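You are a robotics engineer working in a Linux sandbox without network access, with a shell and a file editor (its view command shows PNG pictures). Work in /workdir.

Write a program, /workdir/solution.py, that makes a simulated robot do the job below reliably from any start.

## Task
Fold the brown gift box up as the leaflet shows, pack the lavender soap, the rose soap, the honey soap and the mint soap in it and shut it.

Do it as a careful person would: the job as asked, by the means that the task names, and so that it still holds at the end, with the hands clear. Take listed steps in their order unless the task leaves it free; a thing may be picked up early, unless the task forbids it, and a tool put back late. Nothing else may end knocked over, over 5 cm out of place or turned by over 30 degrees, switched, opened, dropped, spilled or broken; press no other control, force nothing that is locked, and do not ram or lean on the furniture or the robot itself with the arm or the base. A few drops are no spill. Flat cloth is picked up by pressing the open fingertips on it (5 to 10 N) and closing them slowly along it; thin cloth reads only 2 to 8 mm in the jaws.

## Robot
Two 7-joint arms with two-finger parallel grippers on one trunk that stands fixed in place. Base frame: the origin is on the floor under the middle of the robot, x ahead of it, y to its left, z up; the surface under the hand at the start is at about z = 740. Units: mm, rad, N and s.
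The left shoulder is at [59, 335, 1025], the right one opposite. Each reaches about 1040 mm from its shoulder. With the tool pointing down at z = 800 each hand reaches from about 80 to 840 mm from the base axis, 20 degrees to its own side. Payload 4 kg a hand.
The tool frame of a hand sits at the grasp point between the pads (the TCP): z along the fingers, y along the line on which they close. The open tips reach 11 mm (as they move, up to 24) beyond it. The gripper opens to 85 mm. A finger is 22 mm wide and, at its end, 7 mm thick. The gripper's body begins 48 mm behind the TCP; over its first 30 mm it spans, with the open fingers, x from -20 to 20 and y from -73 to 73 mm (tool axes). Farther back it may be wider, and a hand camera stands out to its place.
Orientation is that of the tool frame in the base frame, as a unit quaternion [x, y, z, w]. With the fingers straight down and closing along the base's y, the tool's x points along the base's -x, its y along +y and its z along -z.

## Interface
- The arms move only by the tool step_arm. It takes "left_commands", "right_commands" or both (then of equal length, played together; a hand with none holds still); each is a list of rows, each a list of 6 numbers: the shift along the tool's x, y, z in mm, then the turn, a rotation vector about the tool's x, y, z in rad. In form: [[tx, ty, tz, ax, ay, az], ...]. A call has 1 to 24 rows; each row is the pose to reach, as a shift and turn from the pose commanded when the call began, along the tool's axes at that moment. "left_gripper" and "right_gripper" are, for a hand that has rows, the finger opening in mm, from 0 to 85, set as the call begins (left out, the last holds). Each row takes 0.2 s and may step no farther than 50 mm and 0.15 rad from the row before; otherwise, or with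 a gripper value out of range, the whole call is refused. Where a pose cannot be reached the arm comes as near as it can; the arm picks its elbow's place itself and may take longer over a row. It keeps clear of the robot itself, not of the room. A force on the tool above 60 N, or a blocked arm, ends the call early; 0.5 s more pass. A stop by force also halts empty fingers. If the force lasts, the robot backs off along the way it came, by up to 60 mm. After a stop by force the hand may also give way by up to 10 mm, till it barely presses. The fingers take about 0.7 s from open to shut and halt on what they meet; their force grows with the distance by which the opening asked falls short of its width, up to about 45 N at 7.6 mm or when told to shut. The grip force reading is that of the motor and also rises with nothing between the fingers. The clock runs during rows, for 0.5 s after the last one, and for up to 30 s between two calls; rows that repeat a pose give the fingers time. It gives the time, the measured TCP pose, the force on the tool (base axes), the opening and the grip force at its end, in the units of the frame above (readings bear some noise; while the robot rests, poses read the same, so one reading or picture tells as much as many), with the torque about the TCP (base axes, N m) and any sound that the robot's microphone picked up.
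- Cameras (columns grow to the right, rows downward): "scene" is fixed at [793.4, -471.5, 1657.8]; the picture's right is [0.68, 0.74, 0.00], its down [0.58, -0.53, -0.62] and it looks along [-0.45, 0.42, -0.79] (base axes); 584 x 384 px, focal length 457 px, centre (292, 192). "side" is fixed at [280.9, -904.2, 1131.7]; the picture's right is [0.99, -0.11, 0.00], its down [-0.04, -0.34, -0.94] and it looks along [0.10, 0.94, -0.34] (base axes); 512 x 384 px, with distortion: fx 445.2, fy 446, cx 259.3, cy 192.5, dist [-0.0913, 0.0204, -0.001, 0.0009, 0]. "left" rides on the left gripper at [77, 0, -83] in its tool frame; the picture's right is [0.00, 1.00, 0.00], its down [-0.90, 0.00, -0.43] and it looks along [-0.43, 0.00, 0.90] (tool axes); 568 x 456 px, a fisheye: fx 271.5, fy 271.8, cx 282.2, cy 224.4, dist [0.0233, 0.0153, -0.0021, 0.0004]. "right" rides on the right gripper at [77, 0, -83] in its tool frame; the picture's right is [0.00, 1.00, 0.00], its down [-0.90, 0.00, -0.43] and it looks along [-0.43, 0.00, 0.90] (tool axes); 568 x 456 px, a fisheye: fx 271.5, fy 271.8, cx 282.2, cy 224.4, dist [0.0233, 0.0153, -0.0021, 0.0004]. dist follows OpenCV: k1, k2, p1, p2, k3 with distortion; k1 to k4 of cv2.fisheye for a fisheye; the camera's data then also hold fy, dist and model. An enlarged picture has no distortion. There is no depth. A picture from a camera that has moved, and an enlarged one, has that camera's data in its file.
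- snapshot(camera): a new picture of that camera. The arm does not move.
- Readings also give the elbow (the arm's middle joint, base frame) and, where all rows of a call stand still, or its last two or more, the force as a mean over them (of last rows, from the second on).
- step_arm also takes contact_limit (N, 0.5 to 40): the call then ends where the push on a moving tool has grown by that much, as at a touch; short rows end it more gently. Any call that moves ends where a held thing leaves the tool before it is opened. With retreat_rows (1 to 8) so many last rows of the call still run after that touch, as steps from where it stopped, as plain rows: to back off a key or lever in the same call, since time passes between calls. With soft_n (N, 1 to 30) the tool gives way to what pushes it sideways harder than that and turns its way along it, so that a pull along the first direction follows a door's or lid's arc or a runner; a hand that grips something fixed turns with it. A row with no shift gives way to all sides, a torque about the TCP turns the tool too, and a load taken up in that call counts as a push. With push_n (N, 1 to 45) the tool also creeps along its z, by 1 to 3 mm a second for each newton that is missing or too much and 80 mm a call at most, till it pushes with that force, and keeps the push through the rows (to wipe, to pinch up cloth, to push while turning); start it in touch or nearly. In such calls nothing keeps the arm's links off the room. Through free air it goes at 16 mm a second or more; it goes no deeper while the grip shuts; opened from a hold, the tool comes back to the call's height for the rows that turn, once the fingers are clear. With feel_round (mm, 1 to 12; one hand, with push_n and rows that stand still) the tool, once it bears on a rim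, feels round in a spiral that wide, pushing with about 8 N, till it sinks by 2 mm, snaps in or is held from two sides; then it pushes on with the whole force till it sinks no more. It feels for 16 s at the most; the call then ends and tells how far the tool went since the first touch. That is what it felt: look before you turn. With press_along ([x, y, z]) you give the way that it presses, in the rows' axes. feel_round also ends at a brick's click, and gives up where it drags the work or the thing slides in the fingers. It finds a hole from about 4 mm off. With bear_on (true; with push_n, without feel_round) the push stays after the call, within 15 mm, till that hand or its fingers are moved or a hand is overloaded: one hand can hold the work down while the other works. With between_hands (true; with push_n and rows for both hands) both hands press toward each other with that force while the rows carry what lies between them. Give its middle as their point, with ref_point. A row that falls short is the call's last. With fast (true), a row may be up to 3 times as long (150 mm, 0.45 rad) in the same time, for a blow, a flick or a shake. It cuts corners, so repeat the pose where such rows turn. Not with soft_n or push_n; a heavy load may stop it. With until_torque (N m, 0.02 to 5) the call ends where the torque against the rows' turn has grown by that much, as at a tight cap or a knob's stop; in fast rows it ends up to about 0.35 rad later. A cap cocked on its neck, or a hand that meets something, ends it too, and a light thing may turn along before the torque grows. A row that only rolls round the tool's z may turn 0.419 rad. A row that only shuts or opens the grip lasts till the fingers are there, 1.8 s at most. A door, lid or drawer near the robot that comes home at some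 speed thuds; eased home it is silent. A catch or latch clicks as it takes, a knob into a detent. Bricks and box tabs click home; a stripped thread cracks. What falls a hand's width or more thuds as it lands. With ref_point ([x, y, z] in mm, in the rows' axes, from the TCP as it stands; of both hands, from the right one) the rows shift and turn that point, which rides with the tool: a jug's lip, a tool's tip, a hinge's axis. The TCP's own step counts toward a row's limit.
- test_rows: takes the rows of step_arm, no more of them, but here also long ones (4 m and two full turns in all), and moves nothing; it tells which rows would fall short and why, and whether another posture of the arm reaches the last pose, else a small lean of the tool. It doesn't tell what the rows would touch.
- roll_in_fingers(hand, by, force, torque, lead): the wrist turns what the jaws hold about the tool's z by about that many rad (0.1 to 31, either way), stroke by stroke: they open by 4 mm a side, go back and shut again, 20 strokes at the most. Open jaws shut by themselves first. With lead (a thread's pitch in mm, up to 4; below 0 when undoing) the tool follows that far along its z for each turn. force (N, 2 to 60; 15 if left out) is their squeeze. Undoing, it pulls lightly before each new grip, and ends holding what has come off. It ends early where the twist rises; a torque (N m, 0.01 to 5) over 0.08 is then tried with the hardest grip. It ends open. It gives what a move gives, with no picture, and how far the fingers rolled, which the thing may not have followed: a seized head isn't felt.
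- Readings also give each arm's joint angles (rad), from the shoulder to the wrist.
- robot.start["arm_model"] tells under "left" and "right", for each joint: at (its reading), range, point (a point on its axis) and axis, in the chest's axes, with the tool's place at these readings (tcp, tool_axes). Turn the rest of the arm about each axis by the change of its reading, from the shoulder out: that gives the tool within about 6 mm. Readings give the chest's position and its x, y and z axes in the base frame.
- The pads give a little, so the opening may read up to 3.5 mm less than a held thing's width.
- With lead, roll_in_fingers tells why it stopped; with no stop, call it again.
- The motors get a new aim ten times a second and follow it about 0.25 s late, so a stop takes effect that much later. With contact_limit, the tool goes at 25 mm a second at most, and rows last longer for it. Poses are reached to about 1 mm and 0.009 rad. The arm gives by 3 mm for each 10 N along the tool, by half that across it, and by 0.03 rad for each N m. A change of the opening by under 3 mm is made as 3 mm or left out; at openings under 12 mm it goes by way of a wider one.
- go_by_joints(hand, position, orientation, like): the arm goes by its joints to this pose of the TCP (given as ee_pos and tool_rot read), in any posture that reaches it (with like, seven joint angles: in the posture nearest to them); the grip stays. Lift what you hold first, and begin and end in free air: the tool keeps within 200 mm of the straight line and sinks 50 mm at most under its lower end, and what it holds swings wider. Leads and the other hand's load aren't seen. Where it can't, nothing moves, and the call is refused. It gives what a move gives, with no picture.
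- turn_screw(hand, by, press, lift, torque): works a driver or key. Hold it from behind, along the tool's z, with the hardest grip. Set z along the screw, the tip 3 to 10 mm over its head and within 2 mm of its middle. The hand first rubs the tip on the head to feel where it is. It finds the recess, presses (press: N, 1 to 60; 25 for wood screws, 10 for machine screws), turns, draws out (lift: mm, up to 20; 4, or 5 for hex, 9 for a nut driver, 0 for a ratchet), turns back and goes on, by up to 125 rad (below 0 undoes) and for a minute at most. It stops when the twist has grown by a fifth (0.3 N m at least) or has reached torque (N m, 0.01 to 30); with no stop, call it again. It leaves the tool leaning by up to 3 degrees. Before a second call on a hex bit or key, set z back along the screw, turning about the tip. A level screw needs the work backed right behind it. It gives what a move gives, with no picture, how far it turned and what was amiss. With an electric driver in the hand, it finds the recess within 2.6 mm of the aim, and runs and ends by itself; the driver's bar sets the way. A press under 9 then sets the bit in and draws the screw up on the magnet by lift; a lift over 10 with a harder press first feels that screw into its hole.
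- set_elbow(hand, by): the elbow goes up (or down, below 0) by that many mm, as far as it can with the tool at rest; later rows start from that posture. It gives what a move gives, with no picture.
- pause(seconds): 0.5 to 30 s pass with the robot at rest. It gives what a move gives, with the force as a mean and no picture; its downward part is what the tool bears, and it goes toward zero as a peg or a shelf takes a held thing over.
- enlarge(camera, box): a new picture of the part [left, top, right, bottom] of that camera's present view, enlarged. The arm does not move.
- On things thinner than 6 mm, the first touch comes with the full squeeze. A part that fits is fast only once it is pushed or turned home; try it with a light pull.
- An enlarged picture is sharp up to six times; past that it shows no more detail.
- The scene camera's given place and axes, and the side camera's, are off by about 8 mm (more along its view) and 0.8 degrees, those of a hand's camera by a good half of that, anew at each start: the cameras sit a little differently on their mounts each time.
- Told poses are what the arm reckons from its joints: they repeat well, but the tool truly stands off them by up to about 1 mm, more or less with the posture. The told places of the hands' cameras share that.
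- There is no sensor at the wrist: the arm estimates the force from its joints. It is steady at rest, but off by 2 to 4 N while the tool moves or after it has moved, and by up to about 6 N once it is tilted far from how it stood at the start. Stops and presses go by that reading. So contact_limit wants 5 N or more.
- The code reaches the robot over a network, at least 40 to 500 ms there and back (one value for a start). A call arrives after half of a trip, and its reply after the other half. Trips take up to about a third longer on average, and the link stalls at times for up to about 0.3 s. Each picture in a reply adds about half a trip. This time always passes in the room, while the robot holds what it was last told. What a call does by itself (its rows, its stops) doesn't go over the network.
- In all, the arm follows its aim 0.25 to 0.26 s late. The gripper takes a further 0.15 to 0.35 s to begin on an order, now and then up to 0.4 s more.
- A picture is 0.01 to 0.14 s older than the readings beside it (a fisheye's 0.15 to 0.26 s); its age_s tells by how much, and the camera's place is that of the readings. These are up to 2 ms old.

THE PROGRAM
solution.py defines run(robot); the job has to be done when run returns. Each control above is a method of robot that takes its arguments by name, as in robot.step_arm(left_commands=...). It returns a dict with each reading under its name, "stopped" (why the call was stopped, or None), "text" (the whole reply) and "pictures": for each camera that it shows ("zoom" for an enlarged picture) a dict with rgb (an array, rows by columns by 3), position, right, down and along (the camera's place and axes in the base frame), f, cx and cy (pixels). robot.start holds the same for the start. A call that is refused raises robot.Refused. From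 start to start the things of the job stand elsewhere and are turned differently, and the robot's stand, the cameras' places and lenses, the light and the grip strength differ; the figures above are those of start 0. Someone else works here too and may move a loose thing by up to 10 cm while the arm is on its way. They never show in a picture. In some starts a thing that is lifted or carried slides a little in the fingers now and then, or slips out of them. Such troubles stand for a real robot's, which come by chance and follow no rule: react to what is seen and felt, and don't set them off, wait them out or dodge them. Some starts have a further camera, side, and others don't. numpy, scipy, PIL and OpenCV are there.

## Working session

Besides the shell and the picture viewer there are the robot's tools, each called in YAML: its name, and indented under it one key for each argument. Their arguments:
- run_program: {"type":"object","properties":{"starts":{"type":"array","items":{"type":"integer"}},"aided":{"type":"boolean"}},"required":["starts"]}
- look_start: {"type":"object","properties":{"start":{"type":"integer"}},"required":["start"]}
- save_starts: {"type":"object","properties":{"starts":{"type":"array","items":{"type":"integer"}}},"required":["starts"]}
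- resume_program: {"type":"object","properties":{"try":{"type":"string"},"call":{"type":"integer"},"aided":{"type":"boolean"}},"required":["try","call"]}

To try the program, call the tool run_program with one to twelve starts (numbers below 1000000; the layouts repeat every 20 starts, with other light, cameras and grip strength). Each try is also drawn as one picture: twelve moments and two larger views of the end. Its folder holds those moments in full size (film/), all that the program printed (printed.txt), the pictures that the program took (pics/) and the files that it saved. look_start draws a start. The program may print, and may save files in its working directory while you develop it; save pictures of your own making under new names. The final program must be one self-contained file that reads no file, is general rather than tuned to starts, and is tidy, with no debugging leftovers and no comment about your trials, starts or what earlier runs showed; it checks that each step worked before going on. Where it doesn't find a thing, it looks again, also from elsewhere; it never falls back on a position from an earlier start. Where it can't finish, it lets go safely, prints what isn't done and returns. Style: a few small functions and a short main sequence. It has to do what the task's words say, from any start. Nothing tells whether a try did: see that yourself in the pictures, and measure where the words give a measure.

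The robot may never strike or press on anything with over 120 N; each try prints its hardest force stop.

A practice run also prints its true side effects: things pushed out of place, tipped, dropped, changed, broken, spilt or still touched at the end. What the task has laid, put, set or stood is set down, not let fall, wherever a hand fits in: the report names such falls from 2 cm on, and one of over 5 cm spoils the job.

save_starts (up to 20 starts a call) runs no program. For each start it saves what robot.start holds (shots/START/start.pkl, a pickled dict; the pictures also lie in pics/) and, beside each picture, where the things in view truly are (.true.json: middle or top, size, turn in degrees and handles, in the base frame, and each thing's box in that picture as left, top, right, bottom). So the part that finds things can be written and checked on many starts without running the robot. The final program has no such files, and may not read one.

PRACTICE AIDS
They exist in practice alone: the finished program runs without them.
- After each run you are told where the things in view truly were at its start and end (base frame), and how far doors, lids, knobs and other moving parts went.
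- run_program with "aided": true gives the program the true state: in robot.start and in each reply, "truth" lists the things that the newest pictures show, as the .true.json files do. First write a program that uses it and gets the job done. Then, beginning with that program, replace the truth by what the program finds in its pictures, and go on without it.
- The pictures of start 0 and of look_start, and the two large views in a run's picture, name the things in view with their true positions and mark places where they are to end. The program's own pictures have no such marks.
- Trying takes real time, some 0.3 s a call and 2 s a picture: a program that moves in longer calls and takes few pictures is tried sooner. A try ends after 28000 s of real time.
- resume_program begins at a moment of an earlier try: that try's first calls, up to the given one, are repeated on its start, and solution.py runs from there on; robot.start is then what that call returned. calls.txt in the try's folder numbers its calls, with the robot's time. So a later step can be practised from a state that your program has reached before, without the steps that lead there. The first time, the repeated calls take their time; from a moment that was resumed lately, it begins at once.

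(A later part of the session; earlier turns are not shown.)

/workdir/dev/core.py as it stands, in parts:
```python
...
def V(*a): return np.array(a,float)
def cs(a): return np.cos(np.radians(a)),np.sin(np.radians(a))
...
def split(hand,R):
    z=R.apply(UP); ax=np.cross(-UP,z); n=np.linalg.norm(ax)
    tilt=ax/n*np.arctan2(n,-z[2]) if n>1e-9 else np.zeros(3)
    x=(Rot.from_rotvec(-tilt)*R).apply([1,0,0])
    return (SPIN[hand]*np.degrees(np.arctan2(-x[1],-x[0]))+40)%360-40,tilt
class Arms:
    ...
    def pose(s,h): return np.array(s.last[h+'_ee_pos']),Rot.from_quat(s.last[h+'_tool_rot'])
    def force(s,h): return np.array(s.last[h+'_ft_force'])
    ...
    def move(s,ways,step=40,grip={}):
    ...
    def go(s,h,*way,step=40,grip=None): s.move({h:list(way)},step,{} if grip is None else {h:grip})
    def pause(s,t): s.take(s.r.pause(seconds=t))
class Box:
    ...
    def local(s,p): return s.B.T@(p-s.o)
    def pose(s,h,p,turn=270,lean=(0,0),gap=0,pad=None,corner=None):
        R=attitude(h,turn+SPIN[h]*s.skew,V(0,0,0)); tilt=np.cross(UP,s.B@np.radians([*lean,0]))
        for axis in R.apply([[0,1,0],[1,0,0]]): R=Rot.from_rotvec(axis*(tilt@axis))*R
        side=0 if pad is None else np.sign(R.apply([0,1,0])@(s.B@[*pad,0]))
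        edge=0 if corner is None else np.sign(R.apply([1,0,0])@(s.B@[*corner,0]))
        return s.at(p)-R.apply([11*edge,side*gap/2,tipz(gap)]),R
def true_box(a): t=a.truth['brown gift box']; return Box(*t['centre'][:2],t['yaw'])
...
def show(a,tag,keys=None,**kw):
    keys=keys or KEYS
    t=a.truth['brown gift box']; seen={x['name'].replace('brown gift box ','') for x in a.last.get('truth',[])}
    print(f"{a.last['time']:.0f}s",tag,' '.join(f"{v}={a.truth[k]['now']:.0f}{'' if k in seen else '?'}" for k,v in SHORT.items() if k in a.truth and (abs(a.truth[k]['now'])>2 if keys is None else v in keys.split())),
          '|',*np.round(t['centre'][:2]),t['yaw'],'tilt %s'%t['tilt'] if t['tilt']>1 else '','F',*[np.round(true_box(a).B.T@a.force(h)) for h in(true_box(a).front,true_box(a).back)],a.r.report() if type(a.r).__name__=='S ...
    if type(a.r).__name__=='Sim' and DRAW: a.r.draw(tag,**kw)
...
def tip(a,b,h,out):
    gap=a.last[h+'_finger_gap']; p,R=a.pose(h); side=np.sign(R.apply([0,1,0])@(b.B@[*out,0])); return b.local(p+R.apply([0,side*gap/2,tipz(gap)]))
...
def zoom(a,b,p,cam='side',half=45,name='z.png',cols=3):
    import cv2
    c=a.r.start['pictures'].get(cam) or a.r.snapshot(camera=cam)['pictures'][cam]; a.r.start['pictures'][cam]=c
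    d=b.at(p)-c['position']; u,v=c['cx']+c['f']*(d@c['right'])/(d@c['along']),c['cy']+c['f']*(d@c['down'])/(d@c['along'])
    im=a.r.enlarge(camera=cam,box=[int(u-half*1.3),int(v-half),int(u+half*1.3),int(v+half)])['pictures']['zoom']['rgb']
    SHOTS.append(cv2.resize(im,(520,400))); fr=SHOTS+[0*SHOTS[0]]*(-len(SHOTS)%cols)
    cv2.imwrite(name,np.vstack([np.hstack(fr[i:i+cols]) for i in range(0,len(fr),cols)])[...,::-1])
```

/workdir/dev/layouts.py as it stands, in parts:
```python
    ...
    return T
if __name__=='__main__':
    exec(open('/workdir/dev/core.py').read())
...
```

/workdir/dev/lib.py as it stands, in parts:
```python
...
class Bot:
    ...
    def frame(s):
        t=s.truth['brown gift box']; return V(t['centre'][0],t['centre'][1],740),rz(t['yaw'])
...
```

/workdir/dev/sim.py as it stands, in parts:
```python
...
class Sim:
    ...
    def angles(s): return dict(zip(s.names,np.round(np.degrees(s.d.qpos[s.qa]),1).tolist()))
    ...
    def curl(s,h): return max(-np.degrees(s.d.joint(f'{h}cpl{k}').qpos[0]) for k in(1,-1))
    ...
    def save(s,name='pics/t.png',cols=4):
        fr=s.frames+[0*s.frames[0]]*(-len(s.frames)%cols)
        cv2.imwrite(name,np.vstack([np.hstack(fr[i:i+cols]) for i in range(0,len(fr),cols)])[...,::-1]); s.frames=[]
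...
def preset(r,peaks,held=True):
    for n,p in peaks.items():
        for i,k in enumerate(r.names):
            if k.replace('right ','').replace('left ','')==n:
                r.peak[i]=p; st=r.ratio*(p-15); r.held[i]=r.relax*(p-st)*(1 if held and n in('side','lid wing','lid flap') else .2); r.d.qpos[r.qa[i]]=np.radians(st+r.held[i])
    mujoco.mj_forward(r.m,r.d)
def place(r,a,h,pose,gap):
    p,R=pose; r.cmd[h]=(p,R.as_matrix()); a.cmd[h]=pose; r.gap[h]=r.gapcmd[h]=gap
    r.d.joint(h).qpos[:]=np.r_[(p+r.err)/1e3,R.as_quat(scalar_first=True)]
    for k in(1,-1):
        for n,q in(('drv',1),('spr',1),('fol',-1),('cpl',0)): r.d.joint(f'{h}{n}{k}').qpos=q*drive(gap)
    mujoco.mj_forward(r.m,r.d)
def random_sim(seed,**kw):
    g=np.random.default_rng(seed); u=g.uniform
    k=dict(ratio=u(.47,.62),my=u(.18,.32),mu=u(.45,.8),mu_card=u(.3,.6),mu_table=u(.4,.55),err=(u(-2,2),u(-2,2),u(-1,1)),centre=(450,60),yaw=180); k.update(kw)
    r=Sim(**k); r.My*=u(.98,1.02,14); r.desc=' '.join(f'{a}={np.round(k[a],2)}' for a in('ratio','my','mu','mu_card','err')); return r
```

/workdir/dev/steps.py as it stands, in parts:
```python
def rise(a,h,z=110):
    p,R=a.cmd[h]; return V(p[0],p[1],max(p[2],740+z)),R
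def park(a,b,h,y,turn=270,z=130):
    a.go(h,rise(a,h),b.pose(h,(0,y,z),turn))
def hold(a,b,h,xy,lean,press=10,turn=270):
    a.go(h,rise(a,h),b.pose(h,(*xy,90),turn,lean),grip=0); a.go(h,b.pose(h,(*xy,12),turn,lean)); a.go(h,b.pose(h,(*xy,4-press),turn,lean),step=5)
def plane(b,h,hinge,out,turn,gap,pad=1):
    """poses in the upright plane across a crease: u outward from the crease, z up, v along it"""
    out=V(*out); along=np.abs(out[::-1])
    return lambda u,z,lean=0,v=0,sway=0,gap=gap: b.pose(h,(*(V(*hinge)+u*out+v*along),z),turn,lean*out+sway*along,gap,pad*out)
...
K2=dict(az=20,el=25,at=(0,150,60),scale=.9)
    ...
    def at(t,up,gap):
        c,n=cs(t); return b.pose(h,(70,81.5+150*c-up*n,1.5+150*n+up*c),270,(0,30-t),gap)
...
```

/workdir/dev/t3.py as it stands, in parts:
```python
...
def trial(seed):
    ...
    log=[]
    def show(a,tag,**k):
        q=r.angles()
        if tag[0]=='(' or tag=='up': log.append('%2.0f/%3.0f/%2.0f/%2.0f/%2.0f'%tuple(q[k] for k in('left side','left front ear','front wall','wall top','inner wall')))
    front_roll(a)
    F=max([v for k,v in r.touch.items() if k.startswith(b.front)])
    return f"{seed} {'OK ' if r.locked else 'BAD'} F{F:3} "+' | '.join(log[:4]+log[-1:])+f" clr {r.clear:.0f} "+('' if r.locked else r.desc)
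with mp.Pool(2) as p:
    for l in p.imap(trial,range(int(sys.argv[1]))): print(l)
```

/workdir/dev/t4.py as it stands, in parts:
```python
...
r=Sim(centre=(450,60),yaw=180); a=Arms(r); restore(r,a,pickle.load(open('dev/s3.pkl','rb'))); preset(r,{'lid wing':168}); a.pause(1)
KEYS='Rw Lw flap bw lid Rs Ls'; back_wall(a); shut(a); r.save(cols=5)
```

View /workdir/runs/026_start0/z.png

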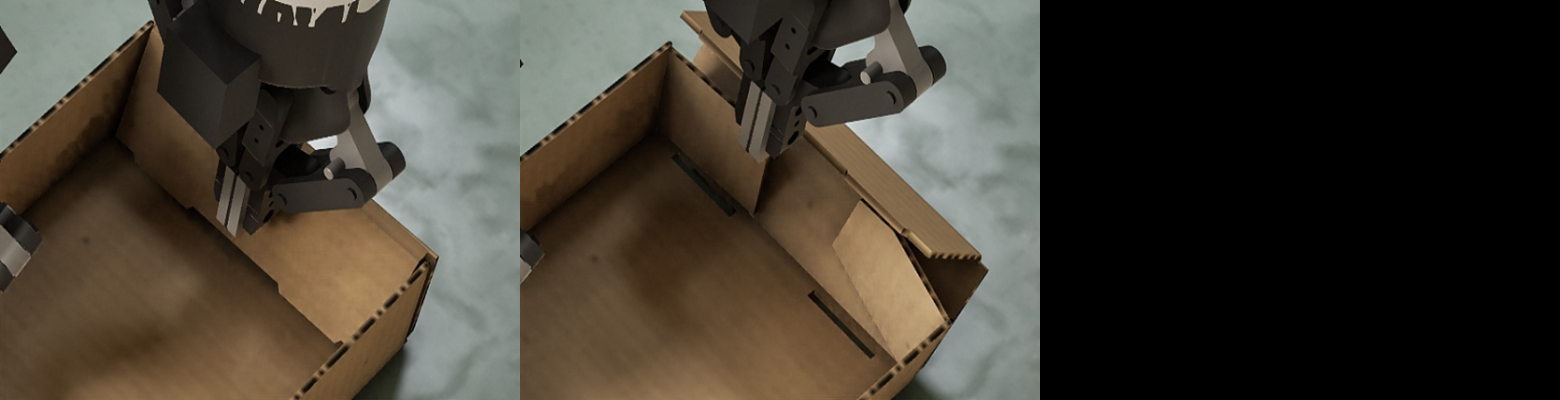

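```bash
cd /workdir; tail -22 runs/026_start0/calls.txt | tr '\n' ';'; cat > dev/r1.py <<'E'
def run(robot):
    global KEYS
    a=Arms(robot); b=Box(458,103,176); h,k=b.front,b.back
    KEYS='fw top in'; at=plane(b,h,(0,-81.6),(0,-1),270,0)
    a.cmd[h]=at(-30,12,-3); a.cmd[k]=b.pose(k,(76.5,35,14),270,(0,28),0); a.pause(.5)
    a.go(h,at(-31,9,-5,30),step=8); show(a,'side')
    for d in range(4,34,4):
        a.move({h:[at(-31+d,9+d*.1,-5,30)],k:[b.pose(k,(76.5,35+d*.8,14),270,(0,28),0)]},4); show(a,f"{d} {tip(a,b,h,(0,1))+[0,81.6,0]}")
        if a.truth['inner wall']['now']>80 or abs(a.force(h)[1])>42: break
    zoom(a,b,(0,-70,30),'scene',30)
    a.move({h:[at(-30,12,-5,30)],k:[b.pose(k,(76.5,35,14),270,(0,28),0)]},6); show(a,'off')
    a.go(h,at(-30,90,0,30),step=10); a.pause(1); show(a,'end'); zoom(a,b,(0,-70,30),'scene',30)
E
cat dev/core.py dev/steps.py dev/r1.py > solution.py
```

```text
81 174.9 s step_arm;82 176.0 s pause;83 177.1 s step_arm;84 178.1 s step_arm;85 178.9 s step_arm;86 179.9 s step_arm;87 180.8 s step_arm;88 181.8 s step_arm;89 183.0 s step_arm;90 184.1 s step_arm;91 185.5 s step_arm;92 186.5 s step_arm;93 187.6 s step_arm;94 188.6 s step_arm;95 189.7 s step_arm;96 190.7 s step_arm;97 191.5 s step_arm;98 191.7 s snapshot;99 191.9 s enlarge;100 195.4 s step_arm;101 197.2 s pause;102 197.3 s enlarge;
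```

resume_program:
  try: "026_start0"
  call: 92
  aided: true

```text
start 0: the program ran to its end; ended at 200 s after 12 calls; force stops 0; side effects: gift box right side is still touched; picture: runs/027_start0/film.png
truly, at the start (base frame, mm): brown gift box middle [520.0, 71.0, 741.0], turned 173.0 degrees; lavender soap middle [348.0, 447.0, 749.0], turned -146.0 degrees; brown gift box inside top [520.0, 69.0, 743.0], turned 173.0 degrees; rose soap middle [494.0, 432.0, 749.0], turned -138.0 degrees; honey soap middle [382.0, -273.0, 749.0], turned -62.0 degrees; mint soap middle [422.0, -401.0, 749.0], turned 173.0 degrees; brown gift box lid middle [496.0, -137.0, 741.0], turned to 0.0 degrees (shut 90.0, open 0.0); brown gift box left lid wing middle [586.0, -151.0, 741.0], turned to 0.0 degrees (shut 90.0, open 0.0); brown gift box back wall middle [507.0, -35.0, 741.0], turned to -0.0 degrees (shut 90.0, open 0.0); brown gift box left back ear middle [609.0, -47.0, 741.0], turned to 0.0 degrees (shut 90.0, open 0.0); brown gift box lid flap middle [484.0, -233.0, 741.0], turned to 0.0 degrees (shut 90.0, open 0.0); brown gift box right lid wing middle [404.0, -129.0, 741.0], turned to 0.0 degrees (shut 90.0, open 0.0); brown gift box inner wall middle [539.0, 235.0, 741.0], turned to 0.0 degrees (shut 90.0, open 0.0); brown gift box wall top middle [535.0, 206.0, 741.0], turned to -0.0 degrees (shut 90.0, open 0.0); brown gift box right back ear middle [406.0, -23.0, 741.0], turned to 0.0 degrees (shut 90.0, open 0.0); brown gift box front wall middle [532.0, 178.0, 741.0], turned to -0.0 degrees (shut 90.0, open 0.0)
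truly, at the end (base frame, mm): brown gift box middle [459.0, 103.0, 741.0], turned 176.0 degrees; lavender soap middle [348.0, 447.0, 749.0], turned -146.0 degrees; brown gift box inside top [459.0, 101.0, 743.0], turned 176.0 degrees; rose soap middle [494.0, 432.0, 749.0], turned -138.0 degrees; honey soap middle [382.0, -273.0, 749.0], turned -62.0 degrees; mint soap middle [422.0, -401.0, 749.0], turned 173.0 degrees; brown gift box right side middle [383.0, 108.0, 767.0], turned to 89.7 degrees (shut 90.0, open 0.0); brown gift box right back ear middle [405.0, 20.0, 767.0], turned to 74.5 degrees (shut 90.0, open 0.0); brown gift box wall top middle [464.0, 181.0, 794.0], turned to 70.1 degrees (shut 90.0, open 0.0); brown gift box right front ear middle [417.0, 184.0, 767.0], turned to 89.6 degrees (shut 90.0, open 0.0); brown gift box inner wall middle [464.0, 176.0, 770.0], turned to 105.3 degrees (shut 90.0, open 0.0); brown gift box front wall middle [465.0, 185.0, 767.0], turned to 89.5 degrees (shut 90.0, open 0.0); brown gift box back wall middle [452.0, -4.0, 742.0], turned to 0.0 degrees (shut 90.0, open 0.0); brown gift box left front ear middle [512.0, 178.0, 768.0], turned to 89.6 degrees (shut 90.0, open 0.0); brown gift box left back ear middle [503.0, 13.0, 768.0], turned to 73.0 degrees (shut 90.0, open 0.0); brown gift box left side middle [536.0, 98.0, 767.0], turned to 88.8 degrees (shut 90.0, open 0.0)
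truly, parts that move: brown gift box lid turns from 90 (shut) to 0 (open) degrees: 0 at the start, 0 to 0 on the way, 0 at the end; brown gift box left lid wing turns from 90 (shut) to 0 (open) degrees: 0 at the start, 0 to 0 on the way, 0 at the end; brown gift box back wall turns from 90 (shut) to 0 (open) degrees: -0 at the start, -0 to -0 on the way, 0 at the end; brown gift box left back ear turns from 90 (shut) to 0 (open) degrees: 0 at the start, 0 to 73 on the way, 73 at the end; brown gift box lid flap turns from 90 (shut) to 0 (open) degrees: 0 at the start, 0 to 0 on the way, 0 at the end; brown gift box right lid wing turns from 90 (shut) to 0 (open) degrees: 0 at the start, 0 to 0 on the way, 0 at the end; brown gift box inner wall turns from 90 (shut) to 0 (open) degrees: 0 at the start, 0 to 105.7 on the way, 105.3 at the end; brown gift box wall top turns from 90 (shut) to 0 (open) degrees: -0 at the start, -0 to 97.4 on the way, 70.1 at the end
189s side fw=89 top=96 in=64 | 459.0 106.0 177.0  F [-3.  1.  4.] [-0. -1. 13.] 
190s 4 [31.4 30.7 10.6] fw=89 top=96 in=64 | 458.0 106.0 177.0  F [-1.  6.  4.] [-1. -8. 12.] 
191s 8 [32.2 30.1 10.8] fw=89 top=95 in=65 | 458.0 106.0 178.0  F [-0. 12.  2.] [ -4. -15.   8.] 
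192s 12 [32.5 26.9 11.4] fw=89 top=85 in=80 | 457.0 106.0 178.0  F [ 0. 13.  2.] [ -4. -19.   6.] 
193s 16 [32.9 24.  11.9] fw=89 top=73 in=99 | 457.0 104.0 178.0  F [ 2. 15.  2.] [ -3. -19.   6.] 
196s off fw=90 top=70 in=106 | 459.0 102.0 177.0  F [-0. -0.  2.] [-0.  2. 15.] 
200s end fw=90 top=70 in=105 | 459.0 103.0 176.0  F [-2. -1.  2.] [-1.  0. 10.]
```

```bash
cd /workdir; sed -i "s/if a.truth\['inner wall'\]\['now'\]>80 or abs(a.force(h)\[1\])>42: break/if abs(a.force(h)[1])>30: break/; s/range(4,34,4)/(12,16,19,22,25,28,31,34)/" dev/r1.py; cat dev/core.py dev/steps.py dev/r1.py > solution.py
```

```text
(no output)
```

resume_program:
  try: "026_start0"
  call: 92
  aided: true

```text
start 0: the program ran to its end; ended at 203 s after 15 calls; force stops 0; side effects: gift box right side is still touched; picture: runs/028_start0/film.png
truly, at the start (base frame, mm): brown gift box middle [520.0, 71.0, 741.0], turned 173.0 degrees; lavender soap middle [348.0, 447.0, 749.0], turned -146.0 degrees; brown gift box inside top [520.0, 69.0, 743.0], turned 173.0 degrees; rose soap middle [494.0, 432.0, 749.0], turned -138.0 degrees; honey soap middle [382.0, -273.0, 749.0], turned -62.0 degrees; mint soap middle [422.0, -401.0, 749.0], turned 173.0 degrees; brown gift box lid middle [496.0, -137.0, 741.0], turned to 0.0 degrees (shut 90.0, open 0.0); brown gift box left lid wing middle [586.0, -151.0, 741.0], turned to 0.0 degrees (shut 90.0, open 0.0); brown gift box back wall middle [507.0, -35.0, 741.0], turned to -0.0 degrees (shut 90.0, open 0.0); brown gift box left back ear middle [609.0, -47.0, 741.0], turned to 0.0 degrees (shut 90.0, open 0.0); brown gift box lid flap middle [484.0, -233.0, 741.0], turned to 0.0 degrees (shut 90.0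, open 0.0); brown gift box right lid wing middle [404.0, -129.0, 741.0], turned to 0.0 degrees (shut 90.0, open 0.0); brown gift box inner wall middle [539.0, 235.0, 741.0], turned to 0.0 degrees (shut 90.0, open 0.0); brown gift box wall top middle [535.0, 206.0, 741.0], turned to -0.0 degrees (shut 90.0, open 0.0); brown gift box right back ear middle [406.0, -23.0, 741.0], turned to 0.0 degrees (shut 90.0, open 0.0); brown gift box front wall middle [532.0, 178.0, 741.0], turned to -0.0 degrees (shut 90.0, open 0.0)
truly, at the end (base frame, mm): brown gift box middle [460.0, 103.0, 741.0], turned 176.0 degrees; lavender soap middle [348.0, 447.0, 749.0], turned -146.0 degrees; brown gift box inside top [460.0, 101.0, 743.0], turned 176.0 degrees; rose soap middle [494.0, 432.0, 749.0], turned -138.0 degrees; honey soap middle [382.0, -273.0, 749.0], turned -62.0 degrees; mint soap middle [422.0, -401.0, 749.0], turned 173.0 degrees; brown gift box right side middle [383.0, 107.0, 767.0], turned to 89.6 degrees (shut 90.0, open 0.0); brown gift box right back ear middle [405.0, 20.0, 767.0], turned to 74.5 degrees (shut 90.0, open 0.0); brown gift box wall top middle [465.0, 181.0, 793.0], turned to 77.7 degrees (shut 90.0, open 0.0); brown gift box right front ear middle [417.0, 184.0, 767.0], turned to 89.6 degrees (shut 90.0, open 0.0); brown gift box inner wall middle [464.0, 177.0, 769.0], turned to 101.3 degrees (shut 90.0, open 0.0); brown gift box front wall middle [465.0, 184.0, 767.0], turned to 89.6 degrees (shut 90.0, open 0.0); brown gift box back wall middle [453.0, -4.0, 742.0], turned to 0.0 degrees (shut 90.0, open 0.0); brown gift box left front ear middle [512.0, 178.0, 768.0], turned to 89.6 degrees (shut 90.0, open 0.0); brown gift box left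 back ear middle [504.0, 13.0, 768.0], turned to 72.9 degrees (shut 90.0, open 0.0); brown gift box left side middle [537.0, 98.0, 767.0], turned to 88.6 degrees (shut 90.0, open 0.0)
truly, parts that move: brown gift box lid turns from 90 (shut) to 0 (open) degrees: 0 at the start, 0 to 0 on the way, -0 at the end; brown gift box left lid wing turns from 90 (shut) to 0 (open) degrees: 0 at the start, 0 to 0 on the way, 0 at the end; brown gift box back wall turns from 90 (shut) to 0 (open) degrees: -0 at the start, -0 to 0.5 on the way, 0 at the end; brown gift box left back ear turns from 90 (shut) to 0 (open) degrees: 0 at the start, 0 to 73 on the way, 72.9 at the end; brown gift box lid flap turns from 90 (shut) to 0 (open) degrees: 0 at the start, 0 to 0 on the way, 0 at the end; brown gift box right lid wing turns from 90 (shut) to 0 (open) degrees: 0 at the start, 0 to 0.1 on the way, 0.1 at the end; brown gift box inner wall turns from 90 (shut) to 0 (open) degrees: 0 at the start, 0 to 108.3 on the way, 101.3 at the end; brown gift box wall top turns from 90 (shut) to 0 (open) degrees: -0 at the start, -0 to 96.9 on the way, 77.7 at the end
189s side fw=89 top=96 in=64 | 459.0 106.0 177.0  F [-3.  1.  4.] [-0. -1. 13.] 
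191s 12 [32.6 27.  11.4] fw=89 top=85 in=79 | 457.0 107.0 178.0  F [ 1. 13.  2.] [ -3. -19.   8.] 
192s 16 [33.  23.7 11.8] fw=89 top=73 in=100 | 457.0 104.0 178.0  F [ 1. 15.  2.] [ -3. -20.   8.] 
192s 19 [32.8 21.  11.9] fw=90 top=72 in=108 | 458.0 101.0 178.0  F [ 0. 16.  3.] [ -2. -22.   9.] 
193s 22 [33.1 20.9 12.2] fw=90 top=73 in=107 | 458.0 101.0 178.0  F [ 2. 20.  1.] [ -3. -25.   6.] 
194s 25 [34.1 20.7 12.4] fw=90 top=73 in=107 | 457.0 102.0 179.0  F [ 3. 25.  1.] [ -4. -29.   6.] 
195s 28 [34.2 20.5 12.7] fw=90 top=74 in=107 | 457.0 102.0 179.0  F [ 5. 30. -0.] [ -5. -33.   5.] 
196s 31 [34.5 20.5 12.7] fw=90 top=74 in=106 | 457.0 102.0 179.0  F [ 6. 35. -0.] [ -6. -38.   3.] 
199s off fw=90 top=77 in=102 | 459.0 102.0 177.0  F [-1. -2.  2.] [-1.  2. 14.] 
203s end fw=90 top=78 in=101 | 460.0 103.0 176.0  F [-0. -1.  3.] [-2. -1. 12.]
```

```bash
cd /workdir
tail -3 runs/028_start0/calls.txt
cat >> dev/steps.py <<'E'
def across(b,h,hinge,out):
    """poses of the shut fingertips in the upright plane across a crease; u,z give the tip's edge that faces the crease"""
    out=V(*out); along=np.abs(out[::-1])
    def at(u,z,lean=8,v=0,sway=0):
        p,R=b.pose(h,(*(V(*hinge)+u*out+v*along),z),270,lean*out+sway*along)
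        axis=R.apply([11,0,0] if out[1] else [0,6.3,0])
        return p+axis*np.sign(axis@(b.B@[*out,0])),R
    return at
def pry2(a,h,at,L,bite,top=42):
    a.go(h,rise(a,h),at(L+9,90),at(L+9,12),grip=0)
    a.go(h,at(L+9,-1),at(L-bite,-1),step=5); show(a,'bite',**K2)
    a.go(h,*[at(L*cs(t)[0]-bite,L*cs(t)[1]-1) for t in np.linspace(0,top,5)[1:]],step=4); show(a,'lift',**K2)
    a.go(h,at(L*cs(top)[0]+3,L*cs(top)[1]-1),at(L+16,L*.5),step=8); show(a,'rel',**K2)
def crease2(a,h,at,L,peak,step,v=0,sway=0):
    k=dict(lean=12,v=v,sway=sway); r=L-10
    def arc(t):
        c,n=cs(t); off=step*np.clip((135-t)/50,0,1)
        return at(L*c+off-2,L*n-10,**k) if t<75 else at(r*c+(1.5+off)*n,2+r*n-1.5*c,**k)
    a.go(h,at(L+16,20,**k),at(L+12,5,**k),step=15)
    a.go(h,*[arc(t) for t in[20,30,45,60,*range(80,peak-5,15),peak]],step=8); show(a,'over',**K2)
    a.pause(8)
    a.go(h,*[arc(t) for t in range(peak-15,80,-15)],at(30,L-7,**k),at(32,100,**k),step=12); show(a,'done',**K2)
def lid_panels(a):
    b=true_box(a); h=b.back
    park(a,b,h,340); hold(a,b,b.front,(0,190),(0,-26),12)
    b=true_box(a); pry2(a,h,across(b,h,(0,285.6),(0,1)),42.4,11)
    b=true_box(a); crease2(a,h,across(b,h,(0,285.6),(0,1)),42.4,170,0)
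    for s in(1,-1):
        b=true_box(a); park(a,b,h,340); hold(a,b,b.front,(-s*25,190),(0,-26),12)
        b=true_box(a); at=across(b,h,(s*72,205),(s,0))
        a.go(h,at(60,110,8,90)); pry2(a,h,at,43.5,16)
        b=true_box(a); at=across(b,h,(s*72,205),(s,0))
        crease2(a,h,at,43.5,170,6,35,18)
    park(a,b,h,340)
E
cat > dev/t5.py <<'E'
import sys,multiprocessing as mp
from sim import *
exec(open('dev/core.py').read()); exec(open('dev/steps.py').read())
def tray(r):
    preset(r,{'side':135,'front ear':138,'back ear':138})
    for n in r.names:
        if 'side' in n or 'front' in n or n in('wall top','inner wall'): i=r.names.index(n); r.d.qpos[r.qa[i]]=np.pi/2; r.peak[i]=max(r.peak[i],90)
    r.locked=True; mujoco.mj_forward(r.m,r.d)
def trial(seed):
    global DRAW,KEYS
    r=random_sim(seed,my=np.random.default_rng(seed).uniform(.18,.4)) if seed>=0 else Sim(centre=(450,60),yaw=180,my=.26); a=Arms(r); b=true_box(a); tray(r)
    place(r,a,b.back,b.pose(b.back,(0,200,120)),0); place(r,a,b.front,b.pose(b.front,(0,-70,130),270),0); a.pause(.5)
    KEYS='Rw Lw flap'; DRAW=seed<0
    if seed>=0: globals()['show']=lambda *a,**k:0
    lid_panels(a); q=r.angles()
    if seed<0: r.save(cols=5)
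    return f"{seed} {[q[k] for k in('lid flap','right lid wing','left lid wing')]} clr {r.clear:.0f} {getattr(r,'desc','')}"
if __name__=='__main__':
    n=int(sys.argv[1])
    if n==0: print(trial(-1))
    with mp.Pool(2) as p:
        for l in p.imap(trial,range(n)): print(l)
E
time python dev/t5.py 0
```

```text
105 201.2 s step_arm
106 202.8 s pause
107 202.9 s enlarge
10s bite Rw=0 Lw=0 flap=0 | 450.0 60.0 -180.0  F [ 0. -0. 52.] [-0. 19. 13.] touch {'left:pad>lid': 26, 'right:pad>table': 7, 'right:pad>lid flap': 9} clear 75 
12s lift Rw=0 Lw=0 flap=11 | 450.0 61.0 -180.0  F [ 0. -1. 52.] [ 0.  0. -0.] touch {'right:pad>table': 6, 'left:pad>lid': 27, 'right:pad>lid flap': 10} clear 67 
14s rel Rw=0 Lw=0 flap=11 | 450.0 61.0 -180.0  F [ 0. -1. 52.] [-0. -0.  0.] touch {'left:pad>lid': 26} clear 67 
21s over Rw=0 Lw=0 flap=167 | 450.0 61.0 -180.0  F [ 0. -1. 52.] [0. 1. 4.] touch {'left:pad>lid': 27, 'right:pad>lid flap': 3} clear 23 ('left:block', 'right:block')
32s done Rw=0 Lw=0 flap=99 | 450.0 61.0 -180.0  F [-0. -1. 52.] [ 0. -0. -0.] touch {'left:pad>lid': 27, 'right:pad>lid flap': 2} clear 23 ('left:block', 'right:block')
42s bite Rw=0 Lw=0 flap=99 | 450.0 61.0 -179.9  F [-0. -0. 52.] [20.  0.  9.] touch {'left:pad>lid': 27, 'right:pad>table': 24, 'right:pad>right lid wing': 9} clear 45 
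44s lift Rw=4 Lw=0 flap=99 | 451.0 61.0 -179.6  F [-2. -0. 52.] [ 0. -0. -0.] touch {'right:pad>table': 8, 'left:pad>lid': 37, 'right:pad>right lid wing': 21} clear 37 
46s rel Rw=4 Lw=0 flap=99 | 451.0 61.0 -179.6  F [-2. -0. 52.] [-0.  0.  0.] touch {'left:pad>lid': 29} clear 37 
53s over Rw=4 Lw=0 flap=99 | 450.0 61.0 -179.6  F [-2. -0. 52.] [ 0. -0.  0.] touch {'left:pad>lid': 28, 'right:pad>table': 22, 'right:pad>right lid wing': 4} clear 61 
64s done Rw=4 Lw=0 flap=99 | 450.0 61.0 -179.6  F [-1. -0. 52.] [-0.  0. -0.] touch {'left:pad>lid': 28} clear 60 
75s bite Rw=3 Lw=0 flap=99 | 450.0 61.0 -179.6  F [ 0. -0. 52.] [-20.   0.   9.] touch {'left:pad>lid': 27, 'right:pad>table': 10, 'right:pad>left lid wing': 10} clear 45 
78s lift Rw=4 Lw=6 flap=99 | 450.0 61.0 -179.9  F [ 2. -0. 52.] [-0.  0. -0.] touch {'right:pad>table': 8, 'left:pad>lid': 29, 'right:pad>left lid wing': 18} clear 37 
80s rel Rw=4 Lw=6 flap=99 | 450.0 61.0 -179.9  F [ 2. -0. 52.] [ 0. -0.  0.] touch {'left:pad>lid': 28} clear 37 
86s over Rw=4 Lw=171 flap=99 | 450.0 61.0 179.9  F [ 2. -0. 52.] [-4.  0.  8.] touch {'left:pad>lid': 30, 'right:pad>table': 22, 'right:pad>left lid wing': 53} clear 59 
97s done Rw=4 Lw=103 flap=99 | 450.0 61.0 179.8  F [ 1. -0. 52.] [ 0.  0. -0.] touch {'left:pad>lid': 29, 'right:pad>left lid wing': 8, 'right:back>left lid wing': 1} clear 61 
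-1 [98.8, 3.8, 102.6] clr 93 
real	0m17.068s
user	0m17.026s
sys	0m0.136s
```

```bash
cd /workdir; sed -i 's/def at(u,z,lean=8,v=0,sway=0):/def at(u,z,lean=2,v=0,sway=0):/' dev/steps.py; python dev/t5.py 0 | cut -c1-110; python dev/t5.py 8
```

```text
10s bite Rw=0 Lw=0 flap=-0 | 450.0 60.0 -180.0  F [ 0. -0. 52.] [-0. 19.  6.] touch {'left:pad>lid': 26, 'righ
12s lift Rw=0 Lw=0 flap=44 | 450.0 61.0 -180.0  F [-0. -2. 52.] [-0. 17. 11.] touch {'left:pad>lid': 27, 'righ
14s rel Rw=0 Lw=0 flap=17 | 450.0 61.0 -180.0  F [-0. -1. 52.] [-0. -0.  0.] touch {'left:pad>lid': 27, 'right
21s over Rw=0 Lw=0 flap=167 | 450.0 61.0 -180.0  F [-0. -1. 52.] [0. 1. 4.] touch {'left:pad>lid': 27, 'right:
32s done Rw=0 Lw=0 flap=99 | 450.0 61.0 -180.0  F [-0. -1. 52.] [ 0. -0. -0.] touch {'left:pad>lid': 26, 'righ
42s bite Rw=0 Lw=0 flap=99 | 450.0 61.0 -179.8  F [-1. -0. 52.] [19.  1.  5.] touch {'left:pad>lid': 27, 'righ
45s lift Rw=6 Lw=0 flap=99 | 451.0 61.0 -179.6  F [-2. -0. 52.] [ 0. -0. -0.] touch {'right:pad>table': 5, 'le
47s rel Rw=6 Lw=0 flap=99 | 451.0 61.0 -179.6  F [-2. -0. 52.] [-0.  0.  0.] touch {'left:pad>lid': 29} clear 
53s over Rw=6 Lw=0 flap=99 | 451.0 61.0 -179.5  F [-2. -0. 52.] [ 0. -0.  0.] touch {'left:pad>lid': 29, 'righ
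64s done Rw=6 Lw=0 flap=99 | 451.0 61.0 -179.5  F [-1. -0. 52.] [-0.  0. -0.] touch {'left:pad>lid': 28} clear
75s bite Rw=5 Lw=0 flap=99 | 450.0 61.0 -179.7  F [ 1. -0. 52.] [-19.   0.   5.] touch {'left:pad>lid': 27, 'r
78s lift Rw=6 Lw=11 flap=99 | 450.0 61.0 -179.9  F [ 2. -0. 52.] [-0.  0. -0.] touch {'right:pad>table': 4, 'l
80s rel Rw=6 Lw=11 flap=99 | 450.0 61.0 -179.9  F [ 2. -0. 52.] [ 0. -0.  0.] touch {'left:pad>lid': 29} clear
86s over Rw=6 Lw=172 flap=99 | 450.0 61.0 180.0  F [ 2. -0. 52.] [-4.  0.  7.] touch {'left:pad>lid': 30, 'rig
98s done Rw=6 Lw=103 flap=99 | 450.0 61.0 179.9  F [ 1. -0. 52.] [ 0.  0. -0.] touch {'left:pad>lid': 29, 'rig
-1 [98.9, 5.9, 102.8] clr 92 
0 [100.7, 5.1, 10.4] clr 24 ratio=0.57 my=0.32 mu=0.46 mu_card=0.3 err=[1.6 0.4 0.5]
1 [99.4, 8.8, 102.7] clr 24 ratio=0.55 my=0.29 mu=0.5 mu_card=0.58 err=[-0.3  1.3 -0.2]
2 [95.0, 100.3, 95.1] clr 23 ratio=0.51 my=0.24 mu=0.73 mu_card=0.33 err=[ 0.9 -1.2 -0.9]
3 [91.7, 9.0, 96.9] clr 24 ratio=0.48 my=0.2 mu=0.73 mu_card=0.47 err=[-0.3 -0.1 -0.7]
4 [107.4, 20.3, 107.9] clr 24 ratio=0.61 my=0.39 mu=0.79 mu_card=0.32 err=[-0.5  1.2 -0.7]
5 [104.9, 11.0, 108.5] clr 24 ratio=0.59 my=0.36 mu=0.63 mu_card=0.39 err=[-0.5 -0.4 -0.9]
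6 [99.9, 103.4, 15.5] clr 24 ratio=0.55 my=0.3 mu=0.58 mu_card=0.41 err=[ 0.5  0.7 -0.3]
7 [99.5, 15.8, 101.9] clr 23 ratio=0.56 my=0.32 mu=0.72 mu_card=0.37 err=[ 1.5 -2.   0.6]
```

```bash
cd /workdir; cat > dev/t6.py <<'E'
exec(open('dev/t5.py').read().split("def trial")[0])
r=Sim(centre=(450,60),yaw=180,my=.26); a=Arms(r); b=true_box(a); tray(r); h=b.back
place(r,a,b.back,b.pose(b.back,(130,200,60)),0); place(r,a,b.front,b.pose(b.front,(-25,190,90),270,(0,-26)),0); a.pause(.5)
KEYS='Rw'; DRAW=False
hold(a,b,b.front,(-25,190),(0,-26),12); at=across(b,h,(72,205),(1,0)); L=43.5; bite=16
a.go(h,at(L+9,12),at(L+9,-1),at(L-bite,-1),step=5)
for t in range(3,40,3):
    a.go(h,at(L*cs(t)[0]-bite,L*cs(t)[1]-1),step=4)
    for i,c in enumerate(r.d.contact):
        n=r.m.geom(c.geom1).name+r.m.geom(c.geom2).name
        if 'right:' in n:
            fo=np.zeros(6); mujoco.mj_contactForce(r.m,r.d,i,fo); print('    ',n,b.local(c.pos*1e3),np.round(c.frame[:3]*10),fo[:3],round(c.dist*1e3,2))
    show(a,f'{t} {tip(a,b,h,(1,0))}')
E
python dev/t6.py | cut -c1-130 | head -60
```

```text
     right lid wingright:pad-1 [113.9 194.6   1. ] [-10.  -0.   0.] [ 9.9 -0.5  0.4] -0.07
     right lid wingright:pad-1 [113.8 216.6   1. ] [-10.  -0.   0.] [ 9.3 -0.5  0.4] -0.07
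     right:pad1right:pad-1 [120.1 216.6   1.1] [10.  0.  1.] [26.5 -0.  -1.2] -0.01
     right:pad1right:pad-1 [120.1 194.6   1. ] [10.  0.  1.] [26.5 -0.  -1.2] -0.01
9s 3 [121.3 205.6   0.8] Rw=1 | 451.0 60.0 -179.7  F [-2. -0. 52.] [18.  1. -0.] touch {'left:pad>lid': 28, 'right:pad>table': 8, 
     right lid wingright:pad-1 [113.4 194.7   3.2] [-10.  -0.   1.] [17.9 -1.1  1.7] -0.08
     right:pad1right:pad-1 [119.6 216.7   3.3] [10.  0.  1.] [26.3 -0.  -0.1] -0.01
     right:pad1right:pad-1 [119.7 194.7   3.3] [10.  0.  1.] [26.3 -0.  -0.1] -0.01
10s 6 [120.9 205.7   3. ] Rw=4 | 451.0 60.0 -179.6  F [-2. -0. 52.] [18.  1. -1.] touch {'left:pad>lid': 28, 'right:pad>right lid 
     right lid wingright:pad-1 [113.  194.7   5.5] [-10.  -0.   1.] [16.2 -0.9  2.7] -0.07
     right:pad1right:pad-1 [119.2 216.7   5.5] [10.  0.  1.] [25.9  0.   1.7] -0.01
     right:pad1right:pad-1 [119.3 194.7   5.5] [10.  0.  1.] [25.9  0.   1.7] -0.01
10s 9 [120.5 205.7   5.2] Rw=6 | 451.0 60.0 -179.6  F [-3. -0. 52.] [18.  1. -1.] touch {'left:pad>lid': 29, 'right:pad>right lid 
     right lid wingright:pad-1 [112.6 194.6   7.7] [-10.  -0.   2.] [17.4 -1.   3.6] -0.08
     right:pad1right:pad-1 [118.8 216.7   7.8] [10.  0.  1.] [26.2 -0.  -0.1] -0.01
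     right:pad1right:pad-1 [118.9 194.7   7.7] [10.  0.  1.] [26.2 -0.  -0.1] -0.01
11s 12 [120.1 205.7   7.5] Rw=9 | 451.0 60.0 -179.6  F [-3. -0. 52.] [18.  1. -1.] touch {'left:pad>lid': 29, 'right:pad>right lid
     right lid wingright:pad-1 [112.1 194.6   9.9] [-10.  -0.   2.] [17.2 -0.9  4.4] -0.08
     right:pad1right:pad-1 [118.3 216.6  10. ] [10.  0.  1.] [26.2  0.   0. ] -0.01
     right:pad1right:pad-1 [118.4 194.6   9.9] [10.  0.  1.] [26.2  0.   0. ] -0.01
12s 15 [119.6 205.6   9.7] Rw=12 | 451.0 60.0 -179.6  F [-3. -0. 52.] [18.  1. -1.] touch {'left:pad>lid': 29, 'right:pad>right li
     right lid wingright:pad-1 [111.5 194.5  12.1] [-10.  -0.   2.] [17.1 -0.9  5.2] -0.08
     right:pad1right:pad-1 [117.7 216.6  12.1] [10.  0.  1.] [26.2  0.   0. ] -0.01
     right:pad1right:pad-1 [117.8 194.6  12.1] [10.  0.  1.] [26.2  0.   0. ] -0.01
13s 18 [119.  205.6  11.8] Rw=14 | 451.0 60.0 -179.6  F [-3. -0. 52.] [18.  1. -1.] touch {'left:pad>lid': 29, 'right:pad>right li
     right lid wingright:pad-1 [110.7 194.5  14.6] [-10.  -0.   3.] [17.1 -0.8  4.9] -0.07
     right:pad1right:pad-1 [116.8 216.5  14.7] [10.  0.  1.] [26.2 -0.  -0.1] -0.01
     right:pad1right:pad-1 [117.  194.5  14.7] [10.  0.  1.] [26.2 -0.  -0.1] -0.01
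14s 21 [118.1 205.5  14.4] Rw=18 | 451.0 60.0 -179.6  F [-3. -0. 52.] [18.  1.  0.] touch {'left:pad>lid': 29, 'right:pad>right li
     right lid wingright:pad-1 [109.7 194.4  17.2] [-9. -0.  4.] [17.1 -0.7  4.4] -0.07
     right:pad1right:pad-1 [115.8 216.5  17.2] [10.  0.  1.] [26.2 -0.   0. ] -0.01
     right:pad1right:pad-1 [116.  194.5  17.2] [10.  0.  1.] [26.2 -0.   0. ] -0.01
14s 24 [117.1 205.5  16.9] Rw=21 | 451.0 60.0 -179.6  F [-3. -0. 52.] [18.  1.  2.] touch {'left:pad>lid': 29, 'right:pad>right li
     right lid wingright:pad-1 [108.5 194.4  19.7] [-9. -0.  4.] [11.5 -0.3  2.3] -0.08
     right lid wingright:pad-1 [108.4 216.4  19.7] [-9. -0.  4.] [11.3 -0.3  1.6] -0.08
     right:pad1right:pad-1 [114.7 216.4  19.7] [10.  0.  1.] [27.3  0.  -6.3] -0.01
     right:pad1right:pad-1 [114.8 194.4  19.7] [10.  0.  1.] [27.3  0.  -6.3] -0.01
15s 27 [116.  205.4  19.4] Rw=24 | 452.0 60.0 -179.6  F [-3. -0. 52.] [17.  1.  3.] touch {'left:pad>lid': 29, 'right:pad>right li
     right lid wingright:pad-1 [107.3 194.4  22.1] [-9. -0.  5.] [17.  -0.6  3.6] -0.07
     right:pad1right:pad-1 [113.4 216.4  22.1] [10.  0.  1.] [26.  -0.   0.4] -0.01
     right:pad1right:pad-1 [113.5 194.4  22.1] [10.  0.  1.] [26.  -0.   0.4] -0.01
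16s 30 [114.7 205.4  21.8] Rw=27 | 452.0 60.0 -179.6  F [-3. -0. 52.] [17.  1.  5.] touch {'left:pad>lid': 30, 'right:pad>right li
     right lid wingright:pad-1 [105.8 194.3  24.4] [-9. -0.  5.] [17.7 -0.6  3.3] -0.08
     right:pad1right:pad-1 [112.  216.3  24.4] [10.  0.  1.] [26.1  0.  -0.1] -0.01
     right:pad1right:pad-1 [112.1 194.3  24.5] [10.  0.  1.] [26.1  0.  -0.1] -0.01
17s 33 [113.3 205.4  24.2] Rw=30 | 452.0 60.0 -179.6  F [-3. -0. 52.] [17.  1.  6.] touch {'left:pad>lid': 29, 'right:pad>right li
     right lid wingright:pad-1 [104.2 194.3  26.7] [-8. -0.  6.] [15.5 -0.9  3.3] -0.06
     right:pad1right:pad-1 [110.4 216.3  26.7] [10.  0.  1.] [25.6 -0.   2.2] -0.01
     right:pad1right:pad-1 [110.5 194.3  26.7] [10.  0.  1.] [25.6 -0.   2.2] -0.01
18s 36 [111.7 205.3  26.4] Rw=34 | 452.0 60.0 -179.6  F [-3. -0. 52.] [16.  1.  7.] touch {'left:pad>lid': 30, 'right:pad>right li
     right lid wingright:pad-1 [102.5 194.3  28.9] [-8. -0.  6.] [17.2 -0.5  3. ] -0.07
     right:pad1right:pad-1 [108.7 216.3  28.9] [10.  0.  1.] [25.8 -0.   0.7] -0.01
     right:pad1right:pad-1 [108.7 194.3  28.9] [10.  0.  1.] [25.8 -0.   0.7] -0.01
18s 39 [109.9 205.3  28.6] Rw=37 | 452.0 60.0 -179.6  F [-3. -0. 52.] [16.  0.  9.] touch {'left:pad>lid': 30, 'right:pad>right li
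```

```bash
cd /workdir; cat > dev/t6.py <<'E'
exec(open('dev/t5.py').read().split("def trial")[0])
r=Sim(centre=(450,60),yaw=180,my=.26); a=Arms(r); b=true_box(a); tray(r); h=b.back
place(r,a,b.back,b.pose(b.back,(130,200,60)),0); place(r,a,b.front,b.pose(b.front,(-25,190,90),270,(0,-26)),0); a.pause(.5)
KEYS='Rw'; DRAW=False
hold(a,b,b.front,(-25,190),(0,-26),12); at=across(b,h,(72,205),(1,0)); L=43.5; bite=16
a.go(h,at(L+9,12),at(L+9,-1),at(L-bite,-1),step=5)
w=r.watch
def watch():
    out=f"{r.d.time:.1f} {r.angles()['right lid wing']} {b.local(r.d.xpos[r.hb[h]]*1e3)} curl {r.curl(h):.1f}"
    for i,c in enumerate(r.d.contact):
        n=r.m.geom(c.geom1).name+r.m.geom(c.geom2).name
        if 'right:' in n and 'wing' in n:
            fo=np.zeros(6); mujoco.mj_contactForce(r.m,r.d,i,fo); out+=f' {n[14:]} {b.local(c.pos*1e3)} {np.round(c.frame[:3]*10)} {fo[:3]}'
    print(out)
r.watch=watch
a.go(h,*[at(L*cs(t)[0]-bite,L*cs(t)[1]-1) for t in np.linspace(0,42,5)[1:]],step=4)
E
python dev/t6.py | cut -c1-190 | head -60
```

```text
8.1 0.0 [121.6 205.3  24.4] curl -0.0 right:pad-1 [114.8 194.3   3. ] [-10.  -0.   0.] [ 9.7 -0.8 -0.3] right:pad-1 [114.8 216.3   3. ] [-10.  -0.   0.] [ 9.7 -0.8 -0.7]
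8.2 0.3 [121.4 205.3  24.6] curl -0.0 right:pad-1 [114.6 194.3   3.2] [-10.  -0.   0.] [10.6 -0.7 -0.6] right:pad-1 [114.6 216.3   3.2] [-10.  -0.   0.] [10.5 -0.7  0.1]
8.3 2.0 [121.1 205.4  25.9] curl -0.0 right:pad-1 [114.4 194.4   1.8] [-10.  -0.   0.] [ 9.7 -0.5  0.5] right:pad-1 [114.4 216.4   1.8] [-10.  -0.   0.] [ 9.2 -0.5  0.9]
8.4 4.5 [120.8 205.5  27.8] curl -0.0 right:pad-1 [114.1 194.5   3.6] [-10.  -0.   1.] [16.   0.2  2.3]
8.5 7.0 [120.5 205.6  29.7] curl -0.0 right:pad-1 [113.8 194.6   5.6] [-10.  -0.   1.] [10.9 -0.9  1.9] right:pad-1 [113.8 216.6   5.6] [-10.  -0.   1.] [10.7 -0.9  1.4]
8.6 9.5 [120.2 205.6  31.6] curl -0.0 right:pad-1 [113.5 194.6   7.5] [-10.  -0.   2.] [10.3 -0.7  2.5] right:pad-1 [113.4 216.6   7.5] [-10.  -0.   2.] [ 9.9 -0.7  1.6]
8.7 12.0 [119.8 205.6  33.6] curl -0.0 right:pad-1 [113.1 194.6   9.4] [-10.  -0.   2.] [17.3 -0.9  5. ]
8.8 14.5 [119.3 205.6  35.4] curl -0.0 right:pad-1 [112.6 194.6  11.3] [-10.  -0.   3.] [10.3 -0.8  3.6] right:pad-1 [112.5 216.6  11.3] [-10.  -0.   3.] [ 9.8 -0.8  2.3]
8.9 17.2 [118.7 205.6  37.5] curl -0.0 right:pad-1 [112.  194.6  13.3] [-10.  -0.   3.] [16.6 -1.   5.7]
9.0 20.3 [118.  205.7  39.7] curl -0.0 right:pad-1 [111.3 194.7  15.6] [-9. -0.  3.] [17.6 -1.1  5.4]
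9.1 23.3 [117.1 205.7  41.9] curl -0.0 right:pad-1 [110.4 194.7  17.8] [-9. -0.  4.] [10.7 -0.5  3.6] right:pad-1 [110.3 216.7  17.8] [-9. -0.  4.] [10.3 -0.5  1.5]
9.2 26.4 [116.2 205.7  44. ] curl -0.0 right:pad-1 [109.5 194.6  19.9] [-9. -0.  4.] [16.3 -1.1  4.8]
9.3 29.5 [115.1 205.7  46.2] curl -0.0 right:pad-1 [108.4 194.6  22.1] [-9. -0.  5.] [10.9 -0.1  5.5] right:pad-1 [108.3 216.6  22.1] [-9. -0.  5.] [11.1 -0.1 -0.9]
9.4 32.6 [113.9 205.7  48.2] curl -0.0 right:pad-1 [107.2 194.6  24.1] [-8. -0.  5.] [15.2 -1.1  4.5]
9.5 35.6 [112.6 205.6  50.2] curl -0.0 right:pad-1 [105.9 194.6  26.1] [-8. -0.  6.] [12.3 -0.5  2.5] right:pad-1 [105.8 216.6  26.1] [-8. -0.  6.] [12.5 -0.5  2.1]
9.6 38.7 [111.3 205.6  52.1] curl -0.0 right:pad-1 [104.5 194.6  28. ] [-8. -0.  6.] [16.5 -1.1  4.4]
9.7 41.9 [109.7 205.6  54. ] curl -0.0 right:pad-1 [102.9 194.6  29.9] [-7. -0.  7.] [18.9 -0.2  4.1]
9.9 44.2 [108.5 205.6  55.3] curl -0.0 right:pad-1 [101.7 194.6  31.2] [-7. -0.  7.] [18.  -1.8  4.1]
10.1 44.3 [108.4 205.6  55.4] curl -0.0 right:pad-1 [101.6 194.6  31.3] [-7. -0.  7.] [20.4 -0.2  3.7]
```

```bash
cd /workdir; python - <<'E'
s=open('dev/t6.py').read()
head=s.split("hold(a,b")[0]; w=s[s.index("w=r.watch"):s.index("r.watch=watch")]
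open('dev/t6.py','w').write(head+w+'''
def show(a,tag,**k):
    print(tag)
    if r.angles()['lid flap']>50:
        r.watch=watch if tag=='bite' else w
        if tag=='lift': sys.exit()
lid_panels(a)
''')
E
python dev/t6.py | cut -c1-190 | head -60
```

```text
bite
lift
rel
over
done
bite
41.5 0.0 [121.3 204.3  24.4] curl -0.0 right:pad-1 [114.6 193.3   3. ] [-10.  -0.   0.] [10.  -1.  -0.2] right:pad-1 [114.5 215.3   3. ] [-10.  -0.   0.] [ 9.7 -1.  -0.5]
41.6 0.3 [121.2 204.4  24.6] curl -0.0 right:pad-1 [114.4 193.4   3.2] [-10.  -0.   0.] [15.4  0.6 -0.2]
41.7 2.0 [121.  204.4  25.9] curl -0.0 right:pad-1 [114.3 193.4   1.8] [-10.  -0.   0.] [16.6 -0.2  1.4]
41.8 4.5 [120.8 204.5  27.8] curl -0.0 right:pad-1 [114.1 193.5   3.7] [-10.  -0.   1.] [10.5 -0.7  0.4] right:pad-1 [114.  215.5   3.7] [-10.  -0.   1.] [10.1 -0.8  1.7]
41.9 7.1 [120.5 204.5  29.8] curl -0.0 right:pad-1 [113.8 193.5   5.6] [-10.  -0.   1.] [18.3 -0.9  3.2]
42.0 9.6 [120.1 204.5  31.7] curl -0.0 right:pad-1 [113.4 193.5   7.5] [-10.  -0.   2.] [15.5 -0.1  4.1]
42.1 11.9 [119.7 204.6  33.6] curl -0.0 right:pad-1 [113.  193.6   9.4] [-10.  -0.   2.] [18.3 -1.   4.9]
42.2 14.2 [119.2 204.6  35.5] curl -0.0 right:pad-1 [112.5 193.6  11.3] [-10.  -0.   2.] [18.  -1.   5.7]
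42.3 16.6 [118.6 204.6  37.5] curl -0.0 right:pad-1 [111.9 193.6  13.3] [-10.  -0.   3.] [10.2 -0.6  3.1] right:pad-1 [111.8 215.6  13.3] [-10.  -0.   3.] [ 9.7 -0.6  2.5]
42.4 19.1 [117.8 204.6  39.6] curl -0.0 right:pad-1 [111.1 193.6  15.5] [-9. -0.  3.] [17.9 -1.   5.2]
42.5 21.5 [116.9 204.6  41.8] curl -0.0 right:pad-1 [110.2 193.6  17.7] [-9. -0.  4.] [18.3 -1.4  4.4]
42.6 23.7 [115.9 204.6  43.9] curl -0.0 right:pad-1 [109.2 193.6  19.8] [-9. -0.  4.] [16.9 -2.4  4.3]
42.7 3.4 [112.2 204.4  45.5] curl -0.0
42.8 5.3 [103.4 204.1  46.6] curl -0.0
42.9 5.5 [ 99.9 204.   48.2] curl -0.0
43.0 5.6 [ 98.1 204.   49.8] curl -0.0
43.1 5.6 [ 96.7 204.   51.4] curl -0.0
43.3 5.6 [ 95.7 204.   52.1] curl -0.0
43.5 5.6 [ 95.6 204.   52.1] curl -0.0
lift
```

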